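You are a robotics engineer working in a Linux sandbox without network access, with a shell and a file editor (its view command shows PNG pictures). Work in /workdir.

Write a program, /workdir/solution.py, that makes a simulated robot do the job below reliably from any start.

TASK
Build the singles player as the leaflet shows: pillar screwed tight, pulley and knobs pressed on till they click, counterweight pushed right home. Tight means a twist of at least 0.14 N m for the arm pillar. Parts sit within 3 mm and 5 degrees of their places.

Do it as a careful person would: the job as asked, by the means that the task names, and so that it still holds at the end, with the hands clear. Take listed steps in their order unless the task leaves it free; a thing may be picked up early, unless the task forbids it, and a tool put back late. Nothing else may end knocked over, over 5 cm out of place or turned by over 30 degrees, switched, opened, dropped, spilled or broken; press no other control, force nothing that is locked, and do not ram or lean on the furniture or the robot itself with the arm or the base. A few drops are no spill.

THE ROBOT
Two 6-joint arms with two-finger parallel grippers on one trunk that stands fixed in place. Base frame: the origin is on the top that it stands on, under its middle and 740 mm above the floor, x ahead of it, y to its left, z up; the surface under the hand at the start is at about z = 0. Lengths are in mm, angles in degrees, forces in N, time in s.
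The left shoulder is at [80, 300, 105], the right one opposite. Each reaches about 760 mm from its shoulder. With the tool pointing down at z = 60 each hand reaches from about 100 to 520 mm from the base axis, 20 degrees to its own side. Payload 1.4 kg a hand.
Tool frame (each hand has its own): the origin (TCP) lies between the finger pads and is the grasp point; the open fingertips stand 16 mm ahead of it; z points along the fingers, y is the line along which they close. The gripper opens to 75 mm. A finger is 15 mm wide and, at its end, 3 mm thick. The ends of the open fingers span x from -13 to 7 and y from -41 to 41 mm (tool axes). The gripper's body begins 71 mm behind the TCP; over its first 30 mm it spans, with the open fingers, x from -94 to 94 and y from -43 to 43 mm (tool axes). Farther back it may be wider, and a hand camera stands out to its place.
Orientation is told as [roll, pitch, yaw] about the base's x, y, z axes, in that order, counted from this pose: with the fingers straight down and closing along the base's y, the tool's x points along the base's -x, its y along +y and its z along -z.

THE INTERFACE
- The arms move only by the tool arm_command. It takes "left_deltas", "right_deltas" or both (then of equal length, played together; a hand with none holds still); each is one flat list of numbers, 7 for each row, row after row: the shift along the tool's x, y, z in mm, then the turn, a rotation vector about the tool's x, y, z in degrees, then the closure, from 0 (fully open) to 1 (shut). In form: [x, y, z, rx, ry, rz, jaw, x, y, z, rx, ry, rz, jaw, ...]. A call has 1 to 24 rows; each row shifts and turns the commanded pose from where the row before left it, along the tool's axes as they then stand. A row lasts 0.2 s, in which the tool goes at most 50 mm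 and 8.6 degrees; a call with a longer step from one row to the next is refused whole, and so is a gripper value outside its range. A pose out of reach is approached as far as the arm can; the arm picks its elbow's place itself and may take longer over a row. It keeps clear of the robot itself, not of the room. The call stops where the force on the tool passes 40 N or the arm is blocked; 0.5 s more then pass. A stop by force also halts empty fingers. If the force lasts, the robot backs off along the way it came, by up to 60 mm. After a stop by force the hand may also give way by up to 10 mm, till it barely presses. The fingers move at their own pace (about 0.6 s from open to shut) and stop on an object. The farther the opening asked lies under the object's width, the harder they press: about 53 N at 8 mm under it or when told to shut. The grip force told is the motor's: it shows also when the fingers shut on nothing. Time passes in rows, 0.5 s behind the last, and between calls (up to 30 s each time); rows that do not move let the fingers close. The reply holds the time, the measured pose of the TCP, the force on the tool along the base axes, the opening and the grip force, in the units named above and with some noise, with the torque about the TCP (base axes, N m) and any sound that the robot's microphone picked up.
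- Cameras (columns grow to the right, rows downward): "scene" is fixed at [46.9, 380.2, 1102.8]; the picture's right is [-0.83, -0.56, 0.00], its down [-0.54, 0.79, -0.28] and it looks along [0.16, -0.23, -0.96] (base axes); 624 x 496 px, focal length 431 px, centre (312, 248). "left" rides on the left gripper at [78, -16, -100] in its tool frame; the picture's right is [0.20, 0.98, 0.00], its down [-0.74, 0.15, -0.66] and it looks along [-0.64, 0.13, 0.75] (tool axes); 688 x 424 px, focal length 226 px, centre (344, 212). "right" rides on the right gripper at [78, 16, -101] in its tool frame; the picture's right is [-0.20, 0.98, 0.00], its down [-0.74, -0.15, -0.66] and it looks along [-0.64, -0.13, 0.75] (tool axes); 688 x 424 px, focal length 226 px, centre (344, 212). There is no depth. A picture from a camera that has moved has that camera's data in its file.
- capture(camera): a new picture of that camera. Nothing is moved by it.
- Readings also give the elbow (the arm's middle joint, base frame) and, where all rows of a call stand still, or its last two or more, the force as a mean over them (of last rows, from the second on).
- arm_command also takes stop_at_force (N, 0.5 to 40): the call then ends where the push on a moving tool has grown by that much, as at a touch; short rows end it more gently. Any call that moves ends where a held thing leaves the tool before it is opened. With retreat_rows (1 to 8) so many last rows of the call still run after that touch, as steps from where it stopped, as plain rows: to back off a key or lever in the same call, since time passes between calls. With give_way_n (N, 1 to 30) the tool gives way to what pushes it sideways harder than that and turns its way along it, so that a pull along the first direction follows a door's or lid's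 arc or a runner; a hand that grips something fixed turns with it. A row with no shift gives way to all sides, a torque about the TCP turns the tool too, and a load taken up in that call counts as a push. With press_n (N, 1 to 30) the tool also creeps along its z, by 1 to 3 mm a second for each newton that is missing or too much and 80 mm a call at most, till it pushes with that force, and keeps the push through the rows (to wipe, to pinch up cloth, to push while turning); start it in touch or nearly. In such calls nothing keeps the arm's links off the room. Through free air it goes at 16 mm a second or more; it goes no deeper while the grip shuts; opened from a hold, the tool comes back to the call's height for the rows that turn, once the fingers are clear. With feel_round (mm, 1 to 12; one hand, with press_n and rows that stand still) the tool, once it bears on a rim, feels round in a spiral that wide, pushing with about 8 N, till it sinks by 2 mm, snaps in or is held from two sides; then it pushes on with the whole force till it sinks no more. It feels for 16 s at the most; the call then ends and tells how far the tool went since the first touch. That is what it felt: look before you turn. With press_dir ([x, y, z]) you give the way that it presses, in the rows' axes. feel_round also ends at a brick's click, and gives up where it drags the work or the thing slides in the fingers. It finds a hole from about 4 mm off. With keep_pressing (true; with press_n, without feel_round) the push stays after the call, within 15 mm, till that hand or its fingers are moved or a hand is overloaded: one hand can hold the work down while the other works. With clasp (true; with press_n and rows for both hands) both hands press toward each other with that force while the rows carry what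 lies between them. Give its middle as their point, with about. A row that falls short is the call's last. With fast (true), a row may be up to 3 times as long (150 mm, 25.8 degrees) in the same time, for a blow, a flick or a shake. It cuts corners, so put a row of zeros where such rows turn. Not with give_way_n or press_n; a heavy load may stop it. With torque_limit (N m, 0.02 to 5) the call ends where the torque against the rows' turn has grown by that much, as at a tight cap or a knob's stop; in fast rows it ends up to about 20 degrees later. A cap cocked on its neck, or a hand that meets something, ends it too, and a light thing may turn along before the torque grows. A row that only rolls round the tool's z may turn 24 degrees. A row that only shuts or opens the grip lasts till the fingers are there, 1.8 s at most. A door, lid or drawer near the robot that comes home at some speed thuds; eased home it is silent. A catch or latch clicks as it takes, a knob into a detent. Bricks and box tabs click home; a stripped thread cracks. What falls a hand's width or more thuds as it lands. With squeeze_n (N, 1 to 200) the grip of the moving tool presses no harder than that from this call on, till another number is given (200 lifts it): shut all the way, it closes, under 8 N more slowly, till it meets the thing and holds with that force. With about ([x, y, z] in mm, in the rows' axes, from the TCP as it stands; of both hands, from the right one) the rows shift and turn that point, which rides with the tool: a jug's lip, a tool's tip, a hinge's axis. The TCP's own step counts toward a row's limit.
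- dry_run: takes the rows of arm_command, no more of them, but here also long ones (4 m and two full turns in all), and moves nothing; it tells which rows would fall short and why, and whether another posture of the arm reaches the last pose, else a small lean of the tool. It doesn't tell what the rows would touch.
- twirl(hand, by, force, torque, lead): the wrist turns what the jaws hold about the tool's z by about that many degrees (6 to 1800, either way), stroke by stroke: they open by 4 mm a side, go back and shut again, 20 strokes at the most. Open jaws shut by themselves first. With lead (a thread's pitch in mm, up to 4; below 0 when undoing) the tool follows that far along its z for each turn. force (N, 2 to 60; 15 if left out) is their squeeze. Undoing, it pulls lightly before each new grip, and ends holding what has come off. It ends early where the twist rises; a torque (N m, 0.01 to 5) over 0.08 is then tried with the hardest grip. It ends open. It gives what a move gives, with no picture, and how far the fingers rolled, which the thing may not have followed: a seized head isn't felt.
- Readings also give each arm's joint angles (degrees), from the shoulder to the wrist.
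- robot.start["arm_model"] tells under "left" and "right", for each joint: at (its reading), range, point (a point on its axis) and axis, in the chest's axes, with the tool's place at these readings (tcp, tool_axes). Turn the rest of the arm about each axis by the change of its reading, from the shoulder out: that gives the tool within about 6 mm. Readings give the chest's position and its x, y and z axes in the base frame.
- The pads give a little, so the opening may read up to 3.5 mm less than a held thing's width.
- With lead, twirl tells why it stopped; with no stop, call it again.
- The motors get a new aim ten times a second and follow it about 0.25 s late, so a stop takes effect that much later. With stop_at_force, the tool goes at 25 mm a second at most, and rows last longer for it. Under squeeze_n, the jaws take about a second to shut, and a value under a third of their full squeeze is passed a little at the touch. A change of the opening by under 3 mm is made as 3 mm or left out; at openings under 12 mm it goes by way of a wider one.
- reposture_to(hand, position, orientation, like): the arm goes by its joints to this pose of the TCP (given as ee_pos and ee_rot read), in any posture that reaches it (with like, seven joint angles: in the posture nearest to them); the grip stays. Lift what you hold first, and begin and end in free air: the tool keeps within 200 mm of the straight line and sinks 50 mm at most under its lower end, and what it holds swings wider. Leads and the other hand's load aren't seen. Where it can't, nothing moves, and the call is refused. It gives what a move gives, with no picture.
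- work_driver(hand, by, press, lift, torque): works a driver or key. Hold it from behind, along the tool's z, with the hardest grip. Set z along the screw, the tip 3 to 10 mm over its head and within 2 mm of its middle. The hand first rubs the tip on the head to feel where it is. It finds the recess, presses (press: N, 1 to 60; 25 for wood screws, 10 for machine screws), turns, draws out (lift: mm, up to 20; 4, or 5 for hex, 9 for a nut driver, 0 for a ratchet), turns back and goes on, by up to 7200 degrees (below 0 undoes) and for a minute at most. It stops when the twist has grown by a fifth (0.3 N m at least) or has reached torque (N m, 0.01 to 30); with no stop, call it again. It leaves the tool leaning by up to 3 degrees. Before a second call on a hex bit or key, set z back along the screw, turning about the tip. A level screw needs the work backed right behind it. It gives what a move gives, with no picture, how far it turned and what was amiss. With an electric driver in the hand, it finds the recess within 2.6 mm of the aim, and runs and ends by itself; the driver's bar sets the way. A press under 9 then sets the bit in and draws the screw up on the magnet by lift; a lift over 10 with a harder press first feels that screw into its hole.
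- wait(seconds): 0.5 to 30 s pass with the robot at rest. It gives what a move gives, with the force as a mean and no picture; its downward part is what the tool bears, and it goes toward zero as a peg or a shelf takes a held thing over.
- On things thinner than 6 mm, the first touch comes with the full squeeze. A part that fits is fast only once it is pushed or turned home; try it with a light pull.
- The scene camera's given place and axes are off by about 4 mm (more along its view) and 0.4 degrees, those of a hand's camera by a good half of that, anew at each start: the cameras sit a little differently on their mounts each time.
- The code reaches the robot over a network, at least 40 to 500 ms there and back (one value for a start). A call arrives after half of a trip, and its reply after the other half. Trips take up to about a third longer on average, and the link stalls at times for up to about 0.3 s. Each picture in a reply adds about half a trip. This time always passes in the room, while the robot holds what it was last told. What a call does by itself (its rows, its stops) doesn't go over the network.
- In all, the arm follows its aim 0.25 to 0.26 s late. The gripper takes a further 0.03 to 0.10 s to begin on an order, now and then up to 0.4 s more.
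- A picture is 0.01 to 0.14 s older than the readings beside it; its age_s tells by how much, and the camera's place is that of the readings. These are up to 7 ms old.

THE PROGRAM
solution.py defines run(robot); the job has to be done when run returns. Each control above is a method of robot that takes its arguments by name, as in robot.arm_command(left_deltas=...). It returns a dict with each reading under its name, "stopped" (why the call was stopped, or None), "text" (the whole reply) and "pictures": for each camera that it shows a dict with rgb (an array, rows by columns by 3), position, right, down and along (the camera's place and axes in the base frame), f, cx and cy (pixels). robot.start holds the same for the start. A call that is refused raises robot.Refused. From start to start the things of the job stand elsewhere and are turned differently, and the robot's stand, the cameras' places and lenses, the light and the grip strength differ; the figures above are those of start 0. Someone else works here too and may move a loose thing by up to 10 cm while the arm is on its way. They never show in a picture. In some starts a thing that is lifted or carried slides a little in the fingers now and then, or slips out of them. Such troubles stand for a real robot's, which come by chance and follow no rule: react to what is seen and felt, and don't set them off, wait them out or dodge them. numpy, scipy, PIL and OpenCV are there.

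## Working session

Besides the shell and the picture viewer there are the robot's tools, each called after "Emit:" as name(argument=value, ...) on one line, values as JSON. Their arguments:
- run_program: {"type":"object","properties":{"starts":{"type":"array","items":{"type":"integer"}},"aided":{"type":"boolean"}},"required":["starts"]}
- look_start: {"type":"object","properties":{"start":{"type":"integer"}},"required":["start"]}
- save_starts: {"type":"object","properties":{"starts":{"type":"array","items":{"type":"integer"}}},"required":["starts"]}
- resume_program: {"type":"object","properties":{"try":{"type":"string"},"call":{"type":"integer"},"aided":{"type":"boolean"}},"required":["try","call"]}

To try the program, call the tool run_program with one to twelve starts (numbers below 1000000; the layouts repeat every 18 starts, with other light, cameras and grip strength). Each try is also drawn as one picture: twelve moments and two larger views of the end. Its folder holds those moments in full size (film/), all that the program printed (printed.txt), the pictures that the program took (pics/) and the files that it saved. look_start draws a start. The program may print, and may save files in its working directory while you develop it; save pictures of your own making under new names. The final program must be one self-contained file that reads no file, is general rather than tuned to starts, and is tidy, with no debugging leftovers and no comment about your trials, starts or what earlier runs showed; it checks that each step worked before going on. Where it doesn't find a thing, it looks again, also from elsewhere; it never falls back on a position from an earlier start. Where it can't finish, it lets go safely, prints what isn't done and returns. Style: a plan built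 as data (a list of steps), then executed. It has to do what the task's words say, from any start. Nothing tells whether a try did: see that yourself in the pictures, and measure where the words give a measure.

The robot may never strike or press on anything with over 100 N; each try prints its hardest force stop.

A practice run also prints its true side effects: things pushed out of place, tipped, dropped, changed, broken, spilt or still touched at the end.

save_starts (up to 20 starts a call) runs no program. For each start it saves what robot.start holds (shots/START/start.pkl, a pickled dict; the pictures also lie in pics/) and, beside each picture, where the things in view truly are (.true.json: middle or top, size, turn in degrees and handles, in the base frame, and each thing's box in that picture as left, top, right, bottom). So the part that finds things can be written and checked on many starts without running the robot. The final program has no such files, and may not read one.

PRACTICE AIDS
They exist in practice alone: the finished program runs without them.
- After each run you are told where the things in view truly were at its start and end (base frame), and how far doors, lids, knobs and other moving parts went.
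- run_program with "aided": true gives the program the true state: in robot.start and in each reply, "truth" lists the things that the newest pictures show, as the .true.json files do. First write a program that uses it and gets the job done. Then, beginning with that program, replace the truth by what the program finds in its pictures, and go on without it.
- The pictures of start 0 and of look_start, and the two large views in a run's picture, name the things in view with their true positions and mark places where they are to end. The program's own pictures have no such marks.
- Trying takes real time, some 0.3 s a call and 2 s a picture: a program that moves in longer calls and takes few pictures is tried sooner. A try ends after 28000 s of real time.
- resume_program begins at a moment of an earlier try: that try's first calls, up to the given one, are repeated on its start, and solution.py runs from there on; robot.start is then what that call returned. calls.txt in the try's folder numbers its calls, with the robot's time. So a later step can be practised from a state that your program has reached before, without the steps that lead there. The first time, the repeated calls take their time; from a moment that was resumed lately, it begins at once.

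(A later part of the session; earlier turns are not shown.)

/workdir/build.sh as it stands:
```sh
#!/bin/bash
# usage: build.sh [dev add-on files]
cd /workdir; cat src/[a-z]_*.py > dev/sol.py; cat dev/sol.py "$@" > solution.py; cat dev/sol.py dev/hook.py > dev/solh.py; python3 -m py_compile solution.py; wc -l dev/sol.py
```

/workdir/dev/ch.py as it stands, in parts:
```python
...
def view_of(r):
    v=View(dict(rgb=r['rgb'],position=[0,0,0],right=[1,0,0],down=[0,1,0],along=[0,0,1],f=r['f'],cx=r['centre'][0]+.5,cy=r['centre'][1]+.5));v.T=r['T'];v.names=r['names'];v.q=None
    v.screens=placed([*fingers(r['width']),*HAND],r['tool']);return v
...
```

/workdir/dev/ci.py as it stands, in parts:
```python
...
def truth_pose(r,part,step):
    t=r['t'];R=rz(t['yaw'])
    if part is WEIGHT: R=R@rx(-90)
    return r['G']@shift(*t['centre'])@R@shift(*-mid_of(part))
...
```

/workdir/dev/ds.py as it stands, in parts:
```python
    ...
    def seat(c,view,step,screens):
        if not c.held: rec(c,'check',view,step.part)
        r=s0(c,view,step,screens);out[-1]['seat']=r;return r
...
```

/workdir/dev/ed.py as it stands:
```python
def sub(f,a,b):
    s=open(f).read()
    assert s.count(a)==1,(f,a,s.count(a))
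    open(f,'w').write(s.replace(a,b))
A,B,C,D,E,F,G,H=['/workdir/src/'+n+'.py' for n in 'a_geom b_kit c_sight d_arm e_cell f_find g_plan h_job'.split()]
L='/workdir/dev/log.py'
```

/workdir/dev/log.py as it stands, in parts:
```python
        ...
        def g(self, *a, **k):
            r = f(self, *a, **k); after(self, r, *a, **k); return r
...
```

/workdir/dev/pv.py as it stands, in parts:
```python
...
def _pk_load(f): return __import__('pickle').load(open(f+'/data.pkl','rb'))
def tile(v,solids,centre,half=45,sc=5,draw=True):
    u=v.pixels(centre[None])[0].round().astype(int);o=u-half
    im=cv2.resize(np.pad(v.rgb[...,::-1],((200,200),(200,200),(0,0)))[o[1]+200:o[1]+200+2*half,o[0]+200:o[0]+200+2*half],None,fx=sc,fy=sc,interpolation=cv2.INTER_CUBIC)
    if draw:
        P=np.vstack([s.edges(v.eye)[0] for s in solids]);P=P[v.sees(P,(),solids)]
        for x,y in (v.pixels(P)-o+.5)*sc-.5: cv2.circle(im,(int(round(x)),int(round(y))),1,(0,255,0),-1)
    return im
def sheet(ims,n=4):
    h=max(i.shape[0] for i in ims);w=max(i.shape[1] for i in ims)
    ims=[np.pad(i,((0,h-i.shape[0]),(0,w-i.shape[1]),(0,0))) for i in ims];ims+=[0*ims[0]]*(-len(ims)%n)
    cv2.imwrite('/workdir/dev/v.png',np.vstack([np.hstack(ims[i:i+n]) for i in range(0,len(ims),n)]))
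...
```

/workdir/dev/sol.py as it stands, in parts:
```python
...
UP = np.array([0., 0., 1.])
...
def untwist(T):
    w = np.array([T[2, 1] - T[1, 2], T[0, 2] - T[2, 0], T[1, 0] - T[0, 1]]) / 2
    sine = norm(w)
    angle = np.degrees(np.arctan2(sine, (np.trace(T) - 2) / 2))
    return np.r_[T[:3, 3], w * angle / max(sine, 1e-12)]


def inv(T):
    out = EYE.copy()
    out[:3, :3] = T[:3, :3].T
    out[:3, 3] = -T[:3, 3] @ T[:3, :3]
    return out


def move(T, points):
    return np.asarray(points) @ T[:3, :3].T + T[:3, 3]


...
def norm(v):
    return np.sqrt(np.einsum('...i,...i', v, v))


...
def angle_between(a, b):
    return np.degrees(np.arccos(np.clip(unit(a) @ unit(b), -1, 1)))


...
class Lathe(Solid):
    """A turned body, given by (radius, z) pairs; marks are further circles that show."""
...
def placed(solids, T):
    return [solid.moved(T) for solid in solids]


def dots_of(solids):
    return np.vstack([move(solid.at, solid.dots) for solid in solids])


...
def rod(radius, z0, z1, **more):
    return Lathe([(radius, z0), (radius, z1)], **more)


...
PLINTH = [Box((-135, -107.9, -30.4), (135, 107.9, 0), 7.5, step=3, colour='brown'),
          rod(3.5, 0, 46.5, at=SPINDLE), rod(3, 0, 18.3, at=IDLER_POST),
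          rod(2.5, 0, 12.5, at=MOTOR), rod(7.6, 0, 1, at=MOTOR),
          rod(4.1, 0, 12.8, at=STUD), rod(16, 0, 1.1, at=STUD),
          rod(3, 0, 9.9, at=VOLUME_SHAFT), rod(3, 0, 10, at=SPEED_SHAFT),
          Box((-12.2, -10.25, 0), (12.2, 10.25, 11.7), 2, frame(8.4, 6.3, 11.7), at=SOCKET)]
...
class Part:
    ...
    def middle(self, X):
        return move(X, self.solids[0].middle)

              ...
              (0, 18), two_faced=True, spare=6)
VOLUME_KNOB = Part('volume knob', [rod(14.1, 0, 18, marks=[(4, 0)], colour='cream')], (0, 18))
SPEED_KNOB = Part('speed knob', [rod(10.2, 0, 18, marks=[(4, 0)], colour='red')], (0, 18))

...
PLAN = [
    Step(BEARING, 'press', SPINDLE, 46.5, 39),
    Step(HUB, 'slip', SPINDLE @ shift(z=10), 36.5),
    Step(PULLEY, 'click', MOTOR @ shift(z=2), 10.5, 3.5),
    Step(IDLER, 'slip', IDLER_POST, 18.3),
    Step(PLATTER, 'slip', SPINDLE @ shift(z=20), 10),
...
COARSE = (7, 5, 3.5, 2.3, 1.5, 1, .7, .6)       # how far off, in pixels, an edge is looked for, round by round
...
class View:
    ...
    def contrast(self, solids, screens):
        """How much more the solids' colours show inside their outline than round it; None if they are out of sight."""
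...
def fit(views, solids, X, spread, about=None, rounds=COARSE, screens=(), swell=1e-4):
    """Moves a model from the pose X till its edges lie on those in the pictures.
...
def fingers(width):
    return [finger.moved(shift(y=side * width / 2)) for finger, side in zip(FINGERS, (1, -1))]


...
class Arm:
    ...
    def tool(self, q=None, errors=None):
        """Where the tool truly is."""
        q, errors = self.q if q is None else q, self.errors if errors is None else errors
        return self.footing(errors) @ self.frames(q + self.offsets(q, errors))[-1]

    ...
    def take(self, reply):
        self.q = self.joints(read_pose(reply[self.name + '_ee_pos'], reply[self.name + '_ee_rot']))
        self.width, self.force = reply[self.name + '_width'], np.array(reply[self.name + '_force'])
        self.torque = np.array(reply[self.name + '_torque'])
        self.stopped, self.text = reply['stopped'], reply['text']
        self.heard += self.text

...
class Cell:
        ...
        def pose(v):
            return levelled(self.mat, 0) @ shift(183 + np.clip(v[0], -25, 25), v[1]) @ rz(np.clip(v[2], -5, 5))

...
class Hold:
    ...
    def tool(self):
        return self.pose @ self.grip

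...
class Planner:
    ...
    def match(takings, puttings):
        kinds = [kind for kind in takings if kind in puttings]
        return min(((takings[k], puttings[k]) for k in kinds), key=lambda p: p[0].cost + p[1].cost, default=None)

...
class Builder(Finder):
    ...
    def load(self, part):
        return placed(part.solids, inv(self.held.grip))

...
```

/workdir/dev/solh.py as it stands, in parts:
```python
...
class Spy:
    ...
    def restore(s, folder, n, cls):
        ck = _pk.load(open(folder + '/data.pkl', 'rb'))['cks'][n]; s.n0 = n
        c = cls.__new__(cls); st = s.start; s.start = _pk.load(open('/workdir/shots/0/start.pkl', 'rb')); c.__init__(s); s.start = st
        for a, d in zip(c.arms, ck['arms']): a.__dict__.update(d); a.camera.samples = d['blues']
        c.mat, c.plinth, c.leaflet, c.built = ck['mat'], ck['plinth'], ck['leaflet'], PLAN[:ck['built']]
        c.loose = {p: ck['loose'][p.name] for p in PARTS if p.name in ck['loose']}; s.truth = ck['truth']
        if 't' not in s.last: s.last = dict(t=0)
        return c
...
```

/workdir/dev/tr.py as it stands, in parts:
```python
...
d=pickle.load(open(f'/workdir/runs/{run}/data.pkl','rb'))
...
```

```bash
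cd /workdir; export OMP_NUM_THREADS=1 OPENBLAS_NUM_THREADS=1; cat dev/tr.py; cat > dev/pu.py <<'E'
"""prints the tool's true pose (calibrated) and forces for calls a..b"""
from pv import *
run,a,b=sys.argv[1],int(sys.argv[2]),int(sys.argv[3])
f='/workdir/runs/'+run;d=_pk_load(f) if 0 else __import__('pickle').load(open(f+'/data.pkl','rb'))
class F: start=__import__('pickle').load(open('/workdir/shots/0/start.pkl','rb'));Refused=Exception
c=Spy(F).restore(f,max(k for k in d['cks'] if k<=a),Cell);step=PLAN[len(c.built)];seat=c.plinth@step.seat
for i,(n,k,r,p) in enumerate(d['log']):
    i+=1+d['n0']
    if a<=i<=b and 't' in r:
        arm=c.arms[any('right' in x or v=='right' for x,v in k.items() if isinstance(v,str) or 'deltas' in x)];arm.take(r);T=arm.tool()
        tips=dots_of(placed(fingers(arm.width),T))
        print(i,n[:7],arm.name,'tcp',(T[:3,3]-seat[:3,3]).round(1),'lean',round(angle_between(-T[:3,2],UP),1),'low',round(tips[:,2].min()-seat[2,3],1),'f',arm.force,'tq',arm.torque,'w',arm.width,r[arm.name+'_grasp_force'],re.findall('heard: \w+',r['text']))
E
python3 dev/pu.py 022_start55 826 862; python3 dev/pu.py 022_start56 990 1030
```

```text
import sys,pickle,numpy as np
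run,a,b,arm=sys.argv[1],int(sys.argv[2]),int(sys.argv[3]),sys.argv[4]
d=pickle.load(open(f'/workdir/runs/{run}/data.pkl','rb'))
for i,(n,k,r,p) in enumerate(d['log']):
    i+=1+d['n0']
    if a<=i<=b and 't' in r:
        T={t['name']:t for t in r.get('truth') or []};pl=T.get('walnut plinth')
        print(i,n,{x:y for x,y in k.items() if 'deltas' not in x and x not in('press_dir','position','orientation')},len(k.get(arm+'_deltas',[]))//7,r['t'],r[arm+'_ee_pos'],r[arm+'_ee_rot'],r[arm+'_force'],r[arm+'_width'],pl and (pl['centre'][:2],pl['yaw']),*[(T[x]['centre'],T[x]['yaw'],T[x]['tilt']) for x in T if len(sys.argv)>5 and sys.argv[5] in x],(r['stopped'] or '')[:60])
826 arm_com right tcp [-3.9 -5.7 25.8] lean 21.5 low 8.5 f [2.2 6.  0.9] tq [-0.07  0.03  0.04] w 18.7 50.6 []
827 arm_com right tcp [-1.6 -5.9 22.6] lean 21.7 low 5.4 f [2.6 6.3 0.7] tq [-0.07 -0.04 -0.03] w 18.7 49.7 []
828 arm_com right tcp [-2.3 -5.8 21.4] lean 21.7 low 4.2 f [1.1 3.8 7.1] tq [-0.17  0.07 -0.04] w 18.7 49.5 []
829 arm_com right tcp [-2.6 -5.6 21.6] lean 21.9 low 4.4 f [1.9 5.1 5.3] tq [-0.22  0.09 -0.03] w 18.7 50.2 []
830 arm_com right tcp [-3.2 -5.7 20.7] lean 21.8 low 3.5 f [1.  3.1 7.4] tq [-0.2   0.04  0.07] w 18.7 49.3 []
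831 arm_com right tcp [-2.7 -6.2 20. ] lean 21.8 low 2.8 f [ 0.2  3.2 11.5] tq [-0.22  0.03 -0.03] w 18.7 49.9 []
832 arm_com right tcp [-4.8 -5.6 19.5] lean 21.9 low 2.3 f [-3.2 -5.4 11.4] tq [-0.15  0.04 -0.06] w 18.7 50.0 []
833 arm_com right tcp [-5.2 -5.9 18.6] lean 21.9 low 1.4 f [ 2.   2.  18.2] tq [-0.14  0.09  0.05] w 18.7 50.4 []
834 arm_com right tcp [-5.1 -6.6 17.2] lean 22.0 low -0.0 f [ 0.9  0.1 21.3] tq [-0.14  0.06  0.01] w 18.7 49.9 []
835 arm_com right tcp [-6.6 -7.7 15.3] lean 21.7 low -1.9 f [-0.6 -1.6 23.1] tq [-0.12  0.09  0.03] w 18.7 49.4 []
836 arm_com right tcp [-7.4 -7.9 13.6] lean 21.9 low -3.6 f [ 1.  -0.1 25.8] tq [-0.1   0.08  0.  ] w 18.7 49.9 []
837 arm_com right tcp [-7.7 -9.1  9.3] lean 21.3 low -7.9 f [ 0.3 -1.1 27.1] tq [-0.06  0.12 -0.04] w 18.7 49.6 []
838 arm_com right tcp [-8.  -9.1  9.4] lean 22.3 low -7.9 f [ 1.7 -0.5 26.5] tq [-0.05  0.08  0.02] w 18.7 49.9 []
839 arm_com right tcp [-4.5 -5.  20.6] lean 24.4 low 3.3 f [ 0.6 -0.7  3.2] tq [-0.17  0.12 -0.02] w 18.7 50.3 []
840 arm_com right tcp [-5.3 -6.  18.2] lean 24.1 low 0.8 f [-1.2 -4.   1. ] tq [ 0.09  0.01 -0.02] w 32.0 0.0 []
841 arm_com right tcp [-3.8 -5.9 60.4] lean 24.4 low 43.0 f [-2.8 -5.1 -3.3] tq [ 0.05 -0.01 -0.03] w 32.0 0.0 []
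844 arm_com right tcp [   6.3 -585.2  190.8] lean 29.9 low 173.5 f [ 3.8 -0.2  4.3] tq [-0.03 -0.03  0.  ] w 32.0 0.0 []
845 arm_com right tcp [ -69.1 -606.   190.1] lean 30.6 low 172.8 f [ 2.2 -0.1  1.1] tq [-0.04 -0.02  0.02] w 32.0 0.2 []
846 arm_com left tcp [ 21.  -19.6 108.3] lean 10.7 low 91.5 f [ 5.  -1.7  2.8] tq [0.05 0.05 0.01] w 32.0 0.0 []
847 arm_com left tcp [ 2.5 -7.1 36.6] lean 7.9 low 20.1 f [ 3.8 -1.6  1.1] tq [ 0.04  0.05 -0.05] w 32.0 0.0 []
849 arm_com left tcp [ 3.9 -3.6 30.4] lean 7.9 low 13.7 f [ 1.4 -1.2  1. ] tq [0.04 0.06 0.02] w 32.0 0.1 []
850 arm_com left tcp [ 2.2 -2.5 19.2] lean 7.9 low 2.6 f [ 1.3 -0.8  1.2] tq [0.01 0.04 0.06] w 32.0 0.1 []
851 arm_com left tcp [-0.2 -0.7 18.2] lean 7.8 low 1.6 f [ 2.9 -2.1  0.6] tq [0.03 0.09 0.03] w 32.0 0.3 []
852 arm_com left tcp [-0.2 -0.2 18.2] lean 7.8 low 1.7 f [ 2.1 -1.2  1.8] tq [ 0.01  0.01 -0.01] w 18.7 49.7 []
853 arm_com left tcp [-0.  -0.5 17.3] lean 7.8 low 0.8 f [0.  0.9 8.5] tq [0.04 0.07 0.  ] w 18.7 49.8 []
854 arm_com left tcp [ 0.1 -0.3 16.9] lean 7.6 low 0.5 f [-2.5  2.  10.7] tq [ 0.07  0.06 -0.09] w 18.7 50.2 []
855 arm_com left tcp [-0.3 -0.5 16.6] lean 7.6 low 0.2 f [-0.8  0.9 14.3] tq [0.   0.02 0.  ] w 18.7 50.2 []
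856 arm_com left tcp [-0.4 -0.5 16.3] lean 7.2 low -0.0 f [-1.   1.6 18.8] tq [0.09 0.02 0.02] w 18.7 50.1 []
857 arm_com left tcp [-0.6 -0.4 16.5] lean 7.8 low 0.1 f [ 2.6  0.7 19. ] tq [ 0.08  0.12 -0.02] w 18.7 50.4 []
858 arm_com left tcp [-0.9 -0.3 14.1] lean 7.3 low -2.2 f [-0.6  1.9 24.6] tq [0.19 0.03 0.01] w 18.7 49.9 []
859 arm_com left tcp [-2.   0.8 12.2] lean 6.8 low -4.1 f [-1.8  1.4 27.2] tq [ 0.12  0.02 -0.01] w 18.7 50.0 []
860 arm_com left tcp [-2.5  0.8 12.5] lean 7.7 low -3.9 f [ 1.   0.9 27.8] tq [ 0.19  0.13 -0.03] w 18.7 49.7 []
861 arm_com left tcp [-2.7  0.9 11.7] lean 7.3 low -4.6 f [-2.1  3.2 32.9] tq [ 0.15 -0.03 -0.02] w 18.7 50.4 []
862 arm_com left tcp [-0.  -0.6 16.9] lean 8.1 low 0.5 f [-3.7  2.6  8.3] tq [ 0.03 -0.05 -0.01] w 18.7 49.6 []
990 arm_com right tcp [-1.9 -3.4 25.6] lean 14.0 low 8.8 f [2.8 3.9 1.9] tq [-0.12  0.01  0.05] w 18.9 60.4 []
991 arm_com right tcp [-1.1 -2.8 21.2] lean 13.9 low 4.3 f [-0.3 -0.2  6.2] tq [-0.1   0.   -0.03] w 18.9 60.5 []
992 arm_com right tcp [-1.9 -2.3 20.6] lean 13.9 low 3.8 f [ 0.  -0.7  8.3] tq [-0.1   0.08 -0.03] w 18.9 60.0 []
993 arm_com right tcp [-1.8 -2.2 20.6] lean 13.9 low 3.8 f [-0.7 -0.9  5.7] tq [-0.06  0.03  0.02] w 18.9 60.1 []
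994 arm_com right tcp [-1.5 -2.6 20.3] lean 13.9 low 3.5 f [ 1.7  1.  10.8] tq [-0.08  0.06 -0.04] w 18.9 59.7 []
995 arm_com right tcp [-1.6 -3.2 19.7] lean 13.9 low 2.8 f [-0.4  2.2 16.2] tq [-0.18  0.   -0.03] w 18.9 59.8 []
996 arm_com right tcp [-1.7 -3.4 19.3] lean 14.0 low 2.3 f [-0.3  0.5 18.3] tq [-0.1   0.    0.02] w 18.9 59.8 []
997 arm_com right tcp [-2.  -3.1 19. ] lean 14.0 low 2.1 f [-0.7 -0.5 21.4] tq [-0.15  0.03  0.07] w 18.9 60.0 []
998 arm_com right tcp [-3.  -4.2 15.7] lean 13.4 low -1.1 f [-0.5 -0.7 22.8] tq [-0.14  0.07  0.08] w 18.9 59.8 []
999 arm_com right tcp [-3.5 -4.7 16.3] lean 14.2 low -0.6 f [ 0.6  0.4 23.9] tq [-0.25  0.06  0.1 ] w 18.9 60.0 []
1000 arm_com right tcp [-3.3 -5.4 14.2] lean 13.8 low -2.7 f [-1.3 -0.2 29.1] tq [-0.26 -0.11  0.01] w 18.9 60.3 []
1001 arm_com right tcp [-3.4 -5.5 14. ] lean 13.8 low -2.9 f [-1.1  0.4 34.9] tq [-0.12 -0.06  0.02] w 18.9 60.3 []
1002 arm_com right tcp [-1.4 -3.  20.2] lean 15.1 low 3.2 f [-1.1 -2.5  6.9] tq [ 0.04 -0.08  0.03] w 18.9 60.0 []
1003 arm_com right tcp [-1.8 -3.5 17.7] lean 14.5 low 0.7 f [-0.6 -0.4  6.6] tq [-0.04 -0.18  0.01] w 31.9 0.0 []
1004 arm_com right tcp [-0.7 -3.7 60.2] lean 14.7 low 43.2 f [ 2.3  2.1 -0.7] tq [0.01 0.01 0.01] w 31.9 0.0 []
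1019 arm_com right tcp [ 0.3 -1.5 38.5] lean 7.1 low 22.1 f [-2.2 -4.9 -4.1] tq [ 0.05  0.   -0.03] w 31.9 0.1 []
1021 arm_com right tcp [-1.5 -1.6 32.3] lean 7.8 low 15.9 f [3.5 3.9 1.1] tq [-0.05  0.04  0.07] w 31.9 0.2 []
1022 arm_com right tcp [-0.1 -1.8 18.9] lean 7.7 low 2.5 f [-0.1  0.3  1.9] tq [-0.07  0.02  0.02] w 31.9 0.1 []
1023 arm_com right tcp [-1.  -1.1 19.2] lean 7.8 low 2.7 f [ 1.5  3.  -0.7] tq [-0.06 -0.02  0.  ] w 31.9 0.1 []
1024 arm_com right tcp [-1.1 -0.9 19.5] lean 7.9 low 3.0 f [1.2 1.7 1.2] tq [-0.05  0.   -0.01] w 18.9 60.2 []
1025 arm_com right tcp [-1.1 -0.8 18.7] lean 7.8 low 2.3 f [-0.6 -1.6  5.7] tq [-0.03  0.05  0.02] w 18.9 59.9 []
1026 arm_com right tcp [-1.2 -0.9 18.6] lean 7.8 low 2.2 f [1.  0.6 9.8] tq [-0.06  0.04  0.02] w 18.9 59.6 []
1027 arm_com right tcp [-1.4 -0.7 18.4] lean 7.8 low 1.9 f [ 1.  -0.1 13.5] tq [-0.01  0.02  0.07] w 18.9 59.6 []
1028 arm_com right tcp [-1.4 -0.7 18. ] lean 7.7 low 1.6 f [-0.7 -0.2 15.4] tq [-0.02  0.04  0.02] w 18.9 59.2 []
1029 arm_com right tcp [-0.9 -1.  16.8] lean 7.4 low 0.5 f [-1.7 -1.6 19.4] tq [ 0.13 -0.07  0.05] w 18.9 59.7 ['heard: snap']
1030 arm_com right tcp [-0.5 -1.  17.7] lean 7.6 low 1.4 f [ 0.6 -1.   4. ] tq [0.02 0.1  0.09] w 18.9 60.0 []/workdir/dev/pu.py:12: SyntaxWarning: invalid escape sequence '\w'
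  print(i,n[:7],arm.name,'tcp',(T[:3,3]-seat[:3,3]).round(1),'lean',round(angle_between(-T[:3,2],UP),1),'low',round(tips[:,2].min()-seat[2,3],1),'f',arm.force,'tq',arm.torque,'w',arm.width,r[arm.name+'_grasp_force'],re.findall('heard: \w+',r['text']))
/workdir/dev/pu.py:12: SyntaxWarning: invalid escape sequence '\w'
  print(i,n[:7],arm.name,'tcp',(T[:3,3]-seat[:3,3]).round(1),'lean',round(angle_between(-T[:3,2],UP),1),'low',round(tips[:,2].min()-seat[2,3],1),'f',arm.force,'tq',arm.torque,'w',arm.width,r[arm.name+'_grasp_force'],re.findall('heard: \w+',r['text']))
```

```bash
cd /workdir; export OMP_NUM_THREADS=1 OPENBLAS_NUM_THREADS=1; ls dev/ds | head -50; (cd dev; nohup python3 ch.py 022_start46 022_start47 022_start48 022_start49 022_start50 022_start51 022_start52 022_start53 022_start54 022_start55 022_start56 022_start57 > /tmp/ch.out 2>&1 &) ; cat > dev/sw.py <<'E'
import re,glob,numpy as np
N='bearing hub pulley idler platter adapter pillar rest arm weight vol speed'.split()
for f in sorted(glob.glob('/workdir/runs/02[02]_*/log.txt')):
    built=-1;first=False
    for l in open(f):
        m=re.match(r'== checkpoint \d+: built (\d+)',l)
        if m: built=int(m[1])
        if re.match(r'\[\d+ t\d+\] grasp',l): first=True;lean=l.split()[5]
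        m=re.match(r'\[(\d+) t\d+\] +held sup ([\d.]+) \d+ slid \[(.*?)\].*TRUE rel\[(.*?)\].*tilt (\d+)',l)
        if m and first:
            first=False;s=np.array(m[3].split(),float);t=int(m[5]);t=min(t%90,90-t%90)
            if abs(s[3:]).max()>2.5 or t>3 or np.linalg.norm(s[:3])>4.5: print(f.split('/')[-2],m[1],N[built],'lean',lean,'sup',m[2],s,'true tilt',t)
E
python3 dev/sw.py
```

```text
ch_020_start36.pkl
ch_020_start37.pkl
ch_020_start38.pkl
ch_020_start40.pkl
ch_020_start41.pkl
ch_020_start42.pkl
ch_020_start43.pkl
ch_020_start44.pkl
ch_020_start45.pkl
020_start36 464 rest lean 15 sup 0.65 [-4.3  0.1 -2.7 -0.4 13.4  0.2] true tilt 1
020_start37 605 rest lean 13 sup 0.7 [-1.3  0.1  3.5  0.9  9.8 -1.1] true tilt 3
020_start37 659 rest lean 14 sup 0.7 [-6.2  1.4  6.7  0.   0.   0. ] true tilt 3
020_start37 721 rest lean 13 sup 0.68 [-0.9  0.6 -0.9 -1.3 -8.2 -0.1] true tilt 3
020_start38 783 rest lean 8 sup 0.68 [-3.3 -1.3  3.5  0.   0.   0. ] true tilt 2
020_start40 1226 arm lean 15 sup 0.68 [ 1.4 -0.4 -4.9  3.4  1.4  6.2] true tilt 0
020_start41 484 rest lean 7 sup 0.8 [-3.4 -0.8  4.9 -0.4  0.6 -0.3] true tilt 2
020_start41 646 arm lean 7 sup 0.77 [ 1.5  0.7 -4.1 -1.   1.2 -5.9] true tilt 0
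020_start41 772 arm lean 7 sup 0.76 [ 2.1  0.4 -3.6 -2.   1.6 -7.2] true tilt 1
020_start41 860 weight lean 15 sup 0.75 [-7.7 -0.9  3.5  0.  -0.1  0. ] true tilt 0
020_start42 552 rest lean 23 sup 0.68 [-1.2  1.5 -9.3  2.4 19.8  2. ] true tilt 1
020_start43 491 arm lean 15 sup 0.78 [ 1.5  0.6 -3.1 -2.6  1.  -5. ] true tilt 0
020_start44 249 idler lean 7 sup 0.73 [ 1.4 -0.3 -2.9 -1.3  3.5  0.2] true tilt 1
022_start46 545 rest lean 22 sup 0.65 [-13.   -1.5   9.6   1.5  24.    1.7] true tilt 1
022_start47 224 bearing lean 0 sup 0.82 [-0.2 -0.2 -1.   0.   0.   0. ] true tilt 4
022_start47 371 platter lean 30 sup 0.76 [ 2.5 -0.4  3.9 -0.1 -0.1 -0.1] true tilt 2
022_start47 736 vol lean 8 sup 0.87 [-2.4 -0.4  1.1  0.7  4.4 -0.1] true tilt 1
022_start47 772 speed lean 15 sup 0.84 [-2.6 -0.5  1.9  0.6  5.  -0.2] true tilt 3
022_start48 704 arm lean 15 sup 0.76 [-1.5  0.1  0.4 -1.8  0.3 -7.6] true tilt 1
022_start50 519 arm lean 15 sup 0.76 [-2.3  0.5  0.6 -1.2  1.4 -6.4] true tilt 0
022_start50 548 weight lean 19 sup 0.58 [-9.2  0.6  0.1  0.5  4.6  2.1] true tilt 5
022_start50 634 speed lean 23 sup 0.87 [-0.5  0.8 -1.8  0.7  5.  -0.3] true tilt 0
022_start51 754 arm lean 15 sup 0.85 [-2.7  0.6  1.4  1.4  0.6  7.2] true tilt 1
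022_start51 846 vol lean 15 sup 0.86 [-0.7 -0.3 -1.1 -0.5  4.1  0.1] true tilt 1
022_start51 877 speed lean 8 sup 0.79 [-3.4 -1.4  3.7 -0.9  6.7  0.3] true tilt 0
022_start52 397 pillar lean 7 sup 0.82 [ 2.7  0.5 15.6 -1.5  0.2  0.2] true tilt 2
022_start52 570 arm lean 15 sup 0.82 [-2.2  0.7  1.   1.2  0.6  7. ] true tilt 0
022_start52 655 vol lean 15 sup 0.87 [-1.   0.4 -0.2  0.9  4.1 -0.3] true tilt 1
022_start53 515 arm lean 15 sup 0.74 [-1.3 -0.9  2.3 -1.5  1.7 -6.3] true tilt 1
022_start53 602 vol lean 8 sup 0.71 [-2.  -0.6  1.3  0.3  5.1  0.1] true tilt 0
022_start53 653 speed lean 30 sup 0.81 [-0.6  0.1 -0.4  0.6  4.  -0.5] true tilt 1
022_start54 102 bearing lean 26 sup 0.79 [-0.9  0.5  1.   0.   0.1  0. ] true tilt 4
022_start54 458 arm lean 15 sup 0.78 [0.  0.6 2.3 1.7 1.1 7.7] true tilt 3
022_start54 554 vol lean 15 sup 0.79 [-0.5 -0.1 -0.5  0.1  4.3  0. ] true tilt 0
022_start55 274 platter lean 15 sup 0.75 [ 2.   0.4  5.2  0.1 -0.3  0.2] true tilt 1
022_start55 699 arm lean 15 sup 0.81 [-0.2  0.5 -0.6  1.5  1.   8. ] true tilt 1
022_start55 818 speed lean 15 sup 0.8 [-3.4 -0.8  3.1 -0.4  6.7  0.2] true tilt 2
022_start56 800 vol lean 8 sup 0.83 [-2.3 -0.4 -0.2  1.   4.8 -0.2] true tilt 1
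022_start56 960 speed lean 8 sup 0.85 [-4.9 -0.9  5.1  0.3  6.6  0. ] true tilt 0
022_start57 338 platter lean 12 sup 0.79 [-1.5  0.3  2.6  0.1  4.6  0. ] true tilt 4
022_start57 371 platter lean 13 sup 0.72 [-0.6  0.2  1.3  0.   0.1  0. ] true tilt 4
022_start57 405 platter lean 12 sup 0.81 [-2.3  0.3  2.   0.7  4.7 -0.1] true tilt 4
022_start57 456 platter lean 12 sup 0.8 [-1.8  0.2  1.3  0.3  5.  -0.1] true tilt 4
022_start57 1083 adapter lean 53 sup 0.74 [-0.5 -1.9 -0.5 -2.7 -1.9 -2.3] true tilt 1
```

```bash
cd /workdir/dev; export OMP_NUM_THREADS=1 OPENBLAS_NUM_THREADS=1; sleep 100; cat /tmp/ch.out; cat > kv.py <<'E'
from ci import *
ims=[]
for ch in load([10,11]):
    if ch['run'][-2:] in ('46','47','48','50') and ch['run'].startswith('022'):
        step=PLAN[ch['k']];part=step.part;r=next(r for r in ch['rows'] if r['both']);v=view_of(r);X=truth_pose(r,part,step)
        f=fit([v],part.solids,X,(3,3,3,.1,.1,.1),r['tool'],COARSE,(),.02)
        ims.append(tile(v,placed(part.solids,f.pose),part.middle(X),36,6,draw=len(ims)%4<2))
sheet(ims[:8])
E
python3 kv.py
```

```text
022_start46
022_start47
022_start48
022_start49
022_start50
022_start51
022_start52
022_start53
022_start54
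022_start55
022_start56
022_start57
```

View /workdir/dev/v.png

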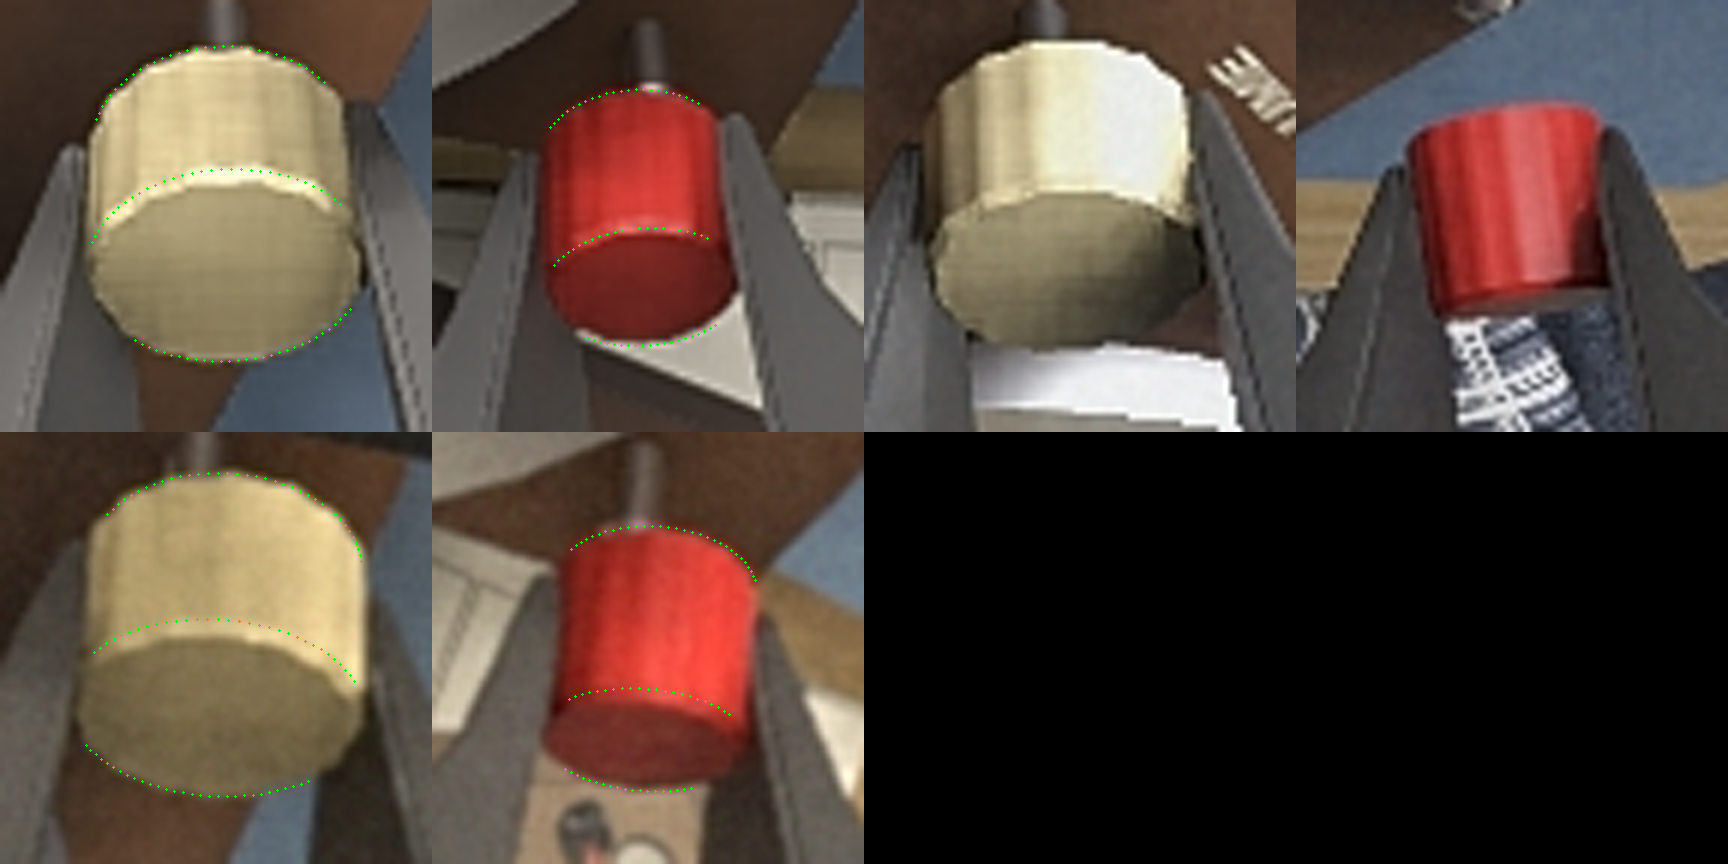

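```bash
cd /workdir/dev; export OMP_NUM_THREADS=1 OPENBLAS_NUM_THREADS=1; cat > kw.py <<'E'
from ci import *
for k,R,col in((10,14.1,'cream'),(11,10.2,'red')):
    rows=[r for ch in load([k]) for r in [r for r in ch['rows'] if r['both'] and r['sup']>.55 and r['t']['tilt']<3][:1]];step=PLAN[k]
    for dr,c,h,H in((0,0.01,0.01,18),(0,1,1,18),(0,1.3,1.3,18),(0,1.6,1.6,18),(-.2,1.2,1.2,18),(-.4,1.2,1.2,18),(-.2,1,1.5,18),(-.2,1.5,1,18),(-.2,1.2,1.2,17.5),(-.2,1.2,1.2,18.5)):
        S=[Lathe([(R+dr,0),(R+dr,H-h),(R+dr-c,H)],colour=col)];o=[]
        for r in rows:
            v=view_of(r);X=truth_pose(r,step.part,step)
            f=fit([v],S,X,(2,1,2,.1,.1,.1),r['tool'],COARSE,(),.005);g=fit([v],S,f.pose,(6,1.5,6,2,8,2),r['tool'],COARSE,(),.005)
            o.append([f.support,g.support,untwist(inv(r['tool'])@g.pose@inv(X)@r['tool'])[4],*(move(f.pose,(0,0,9))-move(X,(0,0,9)))@r['tool'][:3,:3]])
        print(k,len(rows),dr,c,h,H,np.mean(o,0).round(3).tolist(),np.std(o,0)[2:].round(1))
E
python3 kw.py
```

```text
10 9 0 0.01 0.01 18 [0.708, 0.808, 3.553, -0.069, -0.3, 1.225] [0.8 0.8 1.  0.7]
10 9 0 1 1 18 [0.756, 0.761, 0.648, 0.948, -0.055, -0.639] [0.6 0.4 0.6 0.6]
10 9 0 1.3 1.3 18 [0.75, 0.754, -0.123, 1.323, -0.009, -1.195] [0.6 0.4 0.6 0.6]
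10 9 0 1.6 1.6 18 [0.72, 0.722, -1.163, 1.715, 0.045, -1.793] [0.5 0.4 0.7 0.6]
10 9 -0.2 1.2 1.2 18 [0.756, 0.761, -0.225, 1.838, 0.012, -1.795] [0.6 0.3 0.7 0.6]
10 9 -0.4 1.2 1.2 18 [0.753, 0.761, -0.597, 2.507, 0.057, -2.628] [0.6 0.4 0.7 0.6]
10 9 -0.2 1 1.5 18 [0.747, 0.757, 0.53, 1.555, -0.0, -1.451] [0.5 0.4 0.6 0.6]
10 9 -0.2 1.5 1 18 [0.749, 0.756, -1.157, 2.24, 0.049, -2.331] [0.6 0.4 0.7 0.5]
10 9 -0.2 1.2 1.2 17.5 [0.754, 0.764, 0.414, 2.248, 0.054, -2.866] [0.6 0.4 0.7 0.6]
10 9 -0.2 1.2 1.2 18.5 [0.751, 0.755, -0.87, 1.417, -0.02, -0.714] [0.6 0.4 0.6 0.6]
11 8 0 0.01 0.01 18 [0.719, 0.84, 3.261, -0.55, -0.025, 0.827] [2.9 1.  0.5 1.6]
11 8 0 1 1 18 [0.742, 0.762, 0.963, -0.075, 0.02, -0.297] [0.9 0.8 0.5 0.8]
11 8 0 1.3 1.3 18 [0.742, 0.75, 1.037, 0.123, 0.101, -0.619] [1.5 0.7 0.5 0.7]
11 8 0 1.6 1.6 18 [0.721, 0.73, 0.295, 0.326, 0.212, -0.913] [2.  0.7 0.5 0.6]
11 8 -0.2 1.2 1.2 18 [0.748, 0.758, 0.788, 0.535, 0.112, -1.095] [1.5 0.7 0.5 0.6]
11 8 -0.4 1.2 1.2 18 [0.744, 0.759, 0.32, 1.032, 0.182, -1.708] [1.6 0.7 0.6 0.6]
11 8 -0.2 1 1.5 18 [0.733, 0.748, 1.566, 0.43, 0.068, -0.978] [1.5 0.7 0.5 0.7]
11 8 -0.2 1.5 1 18 [0.756, 0.765, -0.707, 0.705, 0.211, -1.3] [0.7 0.7 0.5 0.5]
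11 8 -0.2 1.2 1.2 17.5 [0.742, 0.761, 0.645, 1.23, 0.115, -2.581] [0.7 0.7 0.6 0.7]
11 8 -0.2 1.2 1.2 18.5 [0.754, 0.763, 0.272, -0.166, 0.154, 0.394] [1.6 0.7 0.4 0.6]
```

```bash
cd /workdir/dev; export OMP_NUM_THREADS=1 OPENBLAS_NUM_THREADS=1; python3 - <<'E'
from ed import *
sub(B,"[rod(14.1, 0, 18, marks=[(4, 0)], colour='cream')]","[Lathe([(14.25, 0), (14.25, 16.8), (13.05, 18)], [(4, 0)], colour='cream')]")
sub(B,"[rod(10.2, 0, 18, marks=[(4, 0)], colour='red')]","[Lathe([(10.25, 0), (10.25, 16.8), (9, 18)], [(4, 0)], colour='red')]")
E
cd ..; ./build.sh dev/hook.py dev/log.py; cd dev; cat > kx.py <<'E'
from ci import *
for k in range(12):
    step=PLAN[k];S=step.part.solids;o=[]
    rows=[r for ch in load([k]) for r in [r for r in ch['rows'] if r['both'] and r['sup']>.55 and r['t']['tilt']%90<3][:1]]
    for r in rows:
        v=view_of(r);X=truth_pose(r,step.part,step);m=step.part.solids[0].middle
        f=fit([v],S,X,(2,1,2,.1,.1,.1),r['tool'],COARSE,(),.005);g=fit([v],S,f.pose,(6,1.5,6,2,8,2),r['tool'],COARSE,(),.005)
        o.append([f.support,g.support,untwist(inv(r['tool'])@g.pose@inv(X)@r['tool'])[4],*(move(f.pose,m)-move(X,m))@r['tool'][:3,:3]])
    print(step.part.name,len(rows),np.median(o,0).round(2).tolist(),np.std(o,0)[2:].round(1))
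E
python3 kx.py
```

```text
2049 dev/sol.py
brass bearing 18 [0.75, 0.75, 0.67, 0.49, 0.06, -0.55] [1.  0.5 0.4 0.6]
platter hub 19 [0.68, 0.68, -0.04, 0.1, 0.19, -0.19] [2.2 0.3 0.4 0.4]
motor pulley 20 [0.77, 0.79, 1.17, -0.2, -0.05, 0.25] [0.7 0.5 0.5 0.5]
idler wheel 16 [0.82, 0.83, 1.4, -0.22, 0.22, 0.38] [0.7 0.5 0.6 0.4]
spoked platter 5 [0.71, 0.78, 0.98, -0.3, 0.34, 0.1] [0.6 0.2 0.3 0.3]
singles adapter 21 [0.81, 0.81, 1.18, -0.26, -0.08, -0.04] [0.8 0.6 0.6 0.5]
arm pillar 19 [0.77, 0.79, -0.32, -0.47, -0.11, 0.62] [0.9 1.2 0.6 1. ]
arm rest 20 [0.72, 0.74, 0.54, -0.41, -0.04, 0.62] [8.9 0.8 0.6 0.9]
tone arm 19 [0.78, 0.8, 0.82, 0.36, -0.56, 0.01] [0.8 1.3 0.5 1.2]
counterweight 10 [0.77, 0.77, -0.58, -0.29, -0.36, -0.1] [0.7 0.6 0.9 0.5]
volume knob 9 [0.74, 0.77, 0.27, 0.73, 0.13, -0.65] [0.6 0.4 0.6 0.6]
speed knob 8 [0.75, 0.76, 0.82, 0.23, 0.12, -0.58] [0.8 0.8 0.5 0.7]
```

```bash
cd /workdir/dev; export OMP_NUM_THREADS=1 OPENBLAS_NUM_THREADS=1; awk '/built 7/,/built 8/' ../runs/022_start46/log.txt | head -24 | cut -c1-200; cat > kv.py <<'E'
from ci import *
ims=[];step=PLAN[7];part=step.part;S=part.solids
for ch in load([7]):
    r=next(r for r in ch['rows'] if r['both']);v=view_of(r);X=truth_pose(r,part,step)
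    if r['t']['tilt']>3: continue
    scr=placed(PLINTH,r['P'])
    f=fit([v],S,X,(2,1,2,.1,.1,.1),r['tool'],COARSE[3:],scr,.02)
    print(ch['run'],r['n'],round(f.support,2),f.count,v.contrast(placed(S,f.pose),scr))
    if f.support<.66: ims.append(tile(v,placed(S,f.pose),part.middle(X)+(0,0,-5),50,4))
sheet(ims[:8])
E
python3 kv.py
```

```text
== checkpoint 504: built 7
[532 t852] plan arm rest right final cost [0.1 0.3] q [ 17.  19. 101.  37.  95.  16.] [ 73.  49.  43.  66.  77. -29.]
[535 t865] study rest merit [0.83 0.74] change [ 2.5  0.1  0.   0.   0.  -2.3] at [ 450. -185.   28.] 0  TRUE [450.0, -185.0, 32.0] yaw -90.0 tilt 0
[540 t871] grasp right lean 22 width -0.2 miss [ 0.2 -0.2  1.3 -0.3  0.1  0. ]
[542 t872]   held sup 0.71 115 slid [-0.8 -0.7  0.1  0.   0.   0. ] 
[545 t880]   held sup 0.65 81 slid [-13.   -1.5   9.6   1.5  24.    1.7]  TRUE rel[-5.5  3.8 28. ] yaw 16.0 tilt 1
[545 t880]   seat sup [0.57] [ 3.1 -1.7 -1.4  0.1 -0.2  0. ]
    [549] creep 16.2 True short 16.3 lateral [ 0.4 -0.4 -0.4] rot [-0.9  0.3  0.3]
[550 t887]   held sup 0.68 73 slid [-6.  -0.8  1.8  1.5 24.   1.7]  TRUE rel[ 1.2  9.1 15. ] yaw 19.0 tilt 24
[550 t887]   seat sup [0.57] [-1.8  2.   0.   0.4 -0.4 -0.1]
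    [560] creep 9.2 False short 11.8 lateral [-0.1 -0.8  0.1] rot [-0.3 -3.3  0.1]
   [562] arm_command press_n=8 feel_round=9 : the right tool went since the first touch: [-1.2, 4.6, 0.0] | stopped in row 3 (right hand): it sank and bears again, or is held from two sides; the comma
    [564] push 4 short -0.4 miss [-13.2  -7.1  14.4  -0.1  -1.2  -0.9] f [-2. -6. -1.] 
[564 t905] enter -0.4 of 11.7
[568 t909]   seat sup [0.6] [-1.1  1.3 -0.1  0.2 -0.1 -0.5]
[568 t909] check rest merit [0.23 0.11] GONE fast False  TRUE rel[-12.4 -20.3 -10. ] yaw 12.0 tilt 67 plinth [306.0, 195.0] -164.0
[568 t909] TROUBLE arm rest the arm rest is not in its place
[582 t946] find arm rest 4 0.7 [  3. 386.   8.] 90  TRUE rel[-12.4 -20.3 -10. ] yaw 12.0 tilt 67
[831 t946] TROUBLE arm rest there is no way to bring the arm rest to its seat
[843 t1023] find arm rest 4 0.62 [209. 229.  52.] 90  TRUE rel[-12.4 -20.3 -10. ] yaw 12.0 tilt 67
[875 t1023] TROUBLE arm rest no hand can get at the arm rest
[885 t1059] find arm rest 3 0.68 [  9. 179.   8.] 90  TRUE rel[-12.4 -20.3 -10. ] yaw 12.0 tilt 67
[933 t1059] TROUBLE arm rest no hand can get at the arm rest
[949 t1116] find arm rest 4 0.69 [209. 228.  52.] 90  TRUE rel[-12.4 -20.3 -10. ] yaw 12.0 tilt 67
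020_start36 464 0.73 89 0.6311159
020_start37 573 0.78 95 -0.1357066
020_start37 605 0.67 122 0.4329298
020_start37 659 0.69 104 0.4127416
020_start37 689 0.7 94 0.43573987
020_start37 721 0.64 97 0.42236227
020_start38 783 0.61 86 0.5261013
020_start40 1197 0.78 108 0.64125526
020_start41 484 0.71 108 0.3826643
020_start42 552 0.78 92 0.6268398
020_start42 697 0.76 74 0.5282665
020_start43 465 0.73 106 0.59042406
022_start46 545 0.52 84 0.76154584
022_start47 628 0.72 119 0.64235294
022_start48 667 0.7 87 0.5868161
022_start50 487 0.76 100 0.7396721
022_start51 728 0.75 93 0.7527012
022_start52 524 0.78 85 0.84827936
022_start53 483 0.7 112 -0.009368718
022_start54 427 0.68 101 0.6043652
022_start55 656 0.8 97 -0.06286198
022_start56 692 0.64 107 0.6117024
```

View /workdir/dev/v.png

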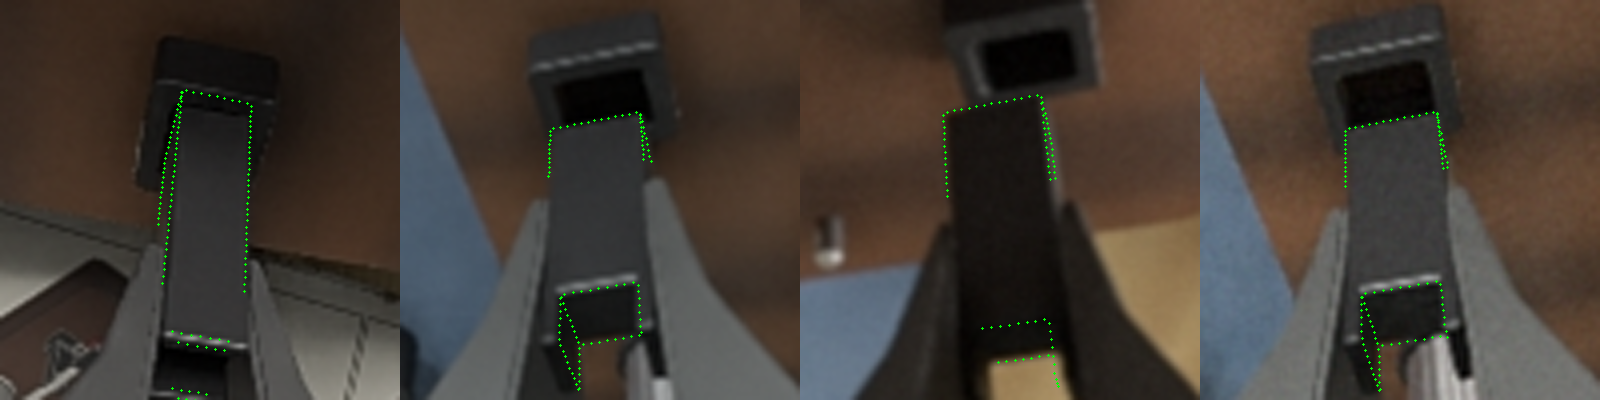

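```bash
cd /workdir; for d in runs/017_* runs/020_* runs/022_*; do echo "$(basename $d): $(grep -h -E 'TROUBLE|FAILED' $d/log.txt | sed -E 's/\[([0-9]+) t[0-9]+\] TROUBLE [a-z]+ ?[a-z]* /\1:/' | cut -c1-46 | head -5 | tr '\n' ';')"; done; grep -h -o -E "(left the|slipp|no longer)[^|]*" runs/0{17,20,22}_*/log.txt | sort | uniq -c
```

```text
017_start27: 129:no hand can get at the platter hub or at i;131:no hand can get at the platter hub or at i;132:no hand can get at the platter hub or at i;133:no hand can get at the platter hub or at i;134:no hand can get at the platter hub or at i;
017_start28: 82:no hand can get at the brass bearing or at ;83:no hand can get at the brass bearing or at ;84:no hand can get at the brass bearing or at ;85:no hand can get at the brass bearing or at ;86:no hand can get at the brass bearing or at ;
017_start29: 150:the right arm was stopped: None;338:no hand can get at the idler wheel or at i;340:no hand can get at the idler wheel or at i;341:no hand can get at the idler wheel or at i;342:no hand can get at the idler wheel or at i;
017_start30: 81:no hand can get at the brass bearing or at ;82:no hand can get at the brass bearing or at ;83:no hand can get at the brass bearing or at ;84:no hand can get at the brass bearing or at ;85:no hand can get at the brass bearing or at ;
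017_start31: 
017_start32: 98:the left arm was stopped: None;293:the motor pulley does not go on;691:no hand can get at the arm rest or at its ;701:no hand can get at the arm rest or at its ;710:no hand can get at the arm rest or at its ;
017_start33: 76:no hand can get at the brass bearing or at ;77:no hand can get at the brass bearing or at ;78:no hand can get at the brass bearing or at ;79:no hand can get at the brass bearing or at ;80:no hand can get at the brass bearing or at ;
017_start34: 143:no hand can get at the platter hub or at i;145:no hand can get at the platter hub or at i;146:no hand can get at the platter hub or at i;147:no hand can get at the platter hub or at i;148:no hand can get at the platter hub or at i;
017_start35: 82:no hand can get at the brass bearing or at ;83:no hand can get at the brass bearing or at ;84:no hand can get at the brass bearing or at ;85:no hand can get at the brass bearing or at ;86:no hand can get at the brass bearing or at ;
020_start36: 549:the arm rest is not in its place;1339:there is no way to bring the arm rest to ;2129:there is no way to bring the arm rest to ;2915:there is no way to bring the arm rest to ;3707:there is no way to bring the arm rest to ;
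020_start37: 441:the fingers have come down on something;837:the arm rest does not go on;847:the arm rest is not where it was;858:no hand can get at the arm rest;1310:there is no way to bring the arm rest to ;
020_start38: 1022:hand has room to push the counterweight h;1024:hand has room to push the counterweight h;1026:hand has room to push the counterweight h;1028:hand has room to push the counterweight h;
020_start40: 177:the left arm was stopped;802:the arm pillar is not where it was;934:the arm pillar is not where it was;1060:the plinth is not where it was;1344:the tone arm does not go on;
020_start41: 626:the tone arm does not go on;750:the tone arm does not go on;880:hand has room to push the counterweight ho;882:hand has room to push the counterweight ho;884:hand has room to push the counterweight ho;
020_start42: 147:the left arm was stopped;839:the arm rest does not go on;853:the arm rest is not where it was;904:no hand can get at the arm rest;2219:there is no way to bring the arm rest to ;
020_start43: 599:the tone arm does not go on;737:the tone arm does not go on;868:the tone arm does not go on;997:the tone arm does not go on;
020_start44: 301:the right arm was stopped on its way;467:the spoked platter is nowhere to be seen;634:the spoked platter is nowhere to be seen;799:the spoked platter is nowhere to be seen;958:the spoked platter is nowhere to be seen;
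020_start45: 396:the right arm cannot reach there;410:the arm pillar is not where it was;423:the arm pillar is not where it was;436:the arm pillar is not where it was;449:the arm pillar is not where it was;
022_start46: 169:the motor pulley is not where it was;363:the arm pillar is not in its place;568:the arm rest is not in its place;831:there is no way to bring the arm rest to i;875:no hand can get at the arm rest;
022_start47: 147:the right arm was stopped on its way;
022_start48: 
022_start49: 255:the left arm was stopped on its way;258:the spoked platter is not in its place;345:the spoked platter is nowhere to be seen;436:the spoked platter is nowhere to be seen;FAILED spoked platter ;
022_start50: 
022_start51: 81:no hand can get at the brass bearing;156:the platter hub is not where it was;289:the spoked platter did not come up;
022_start52: 156:the left arm was stopped on its way;
022_start53: 
022_start54: 
022_start55: 101:the brass bearing is not where it was;511:the arm pillar did not come up;
022_start56: 243:the motor pulley is not where it was;
022_start57: 81:no hand can get at the brass bearing;91:no hand can get at the brass bearing;100:no hand can get at the brass bearing;112:no hand can get at the brass bearing;FAILED brass bearing no hand can get at the br;
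      1 left the tool; the commanded pose is now th
      1 left the tool; the commanded pose is now the
      4 left the tool; the commanded pose is now the 
      6 left the tool; the commanded pose is now the measured one 
```

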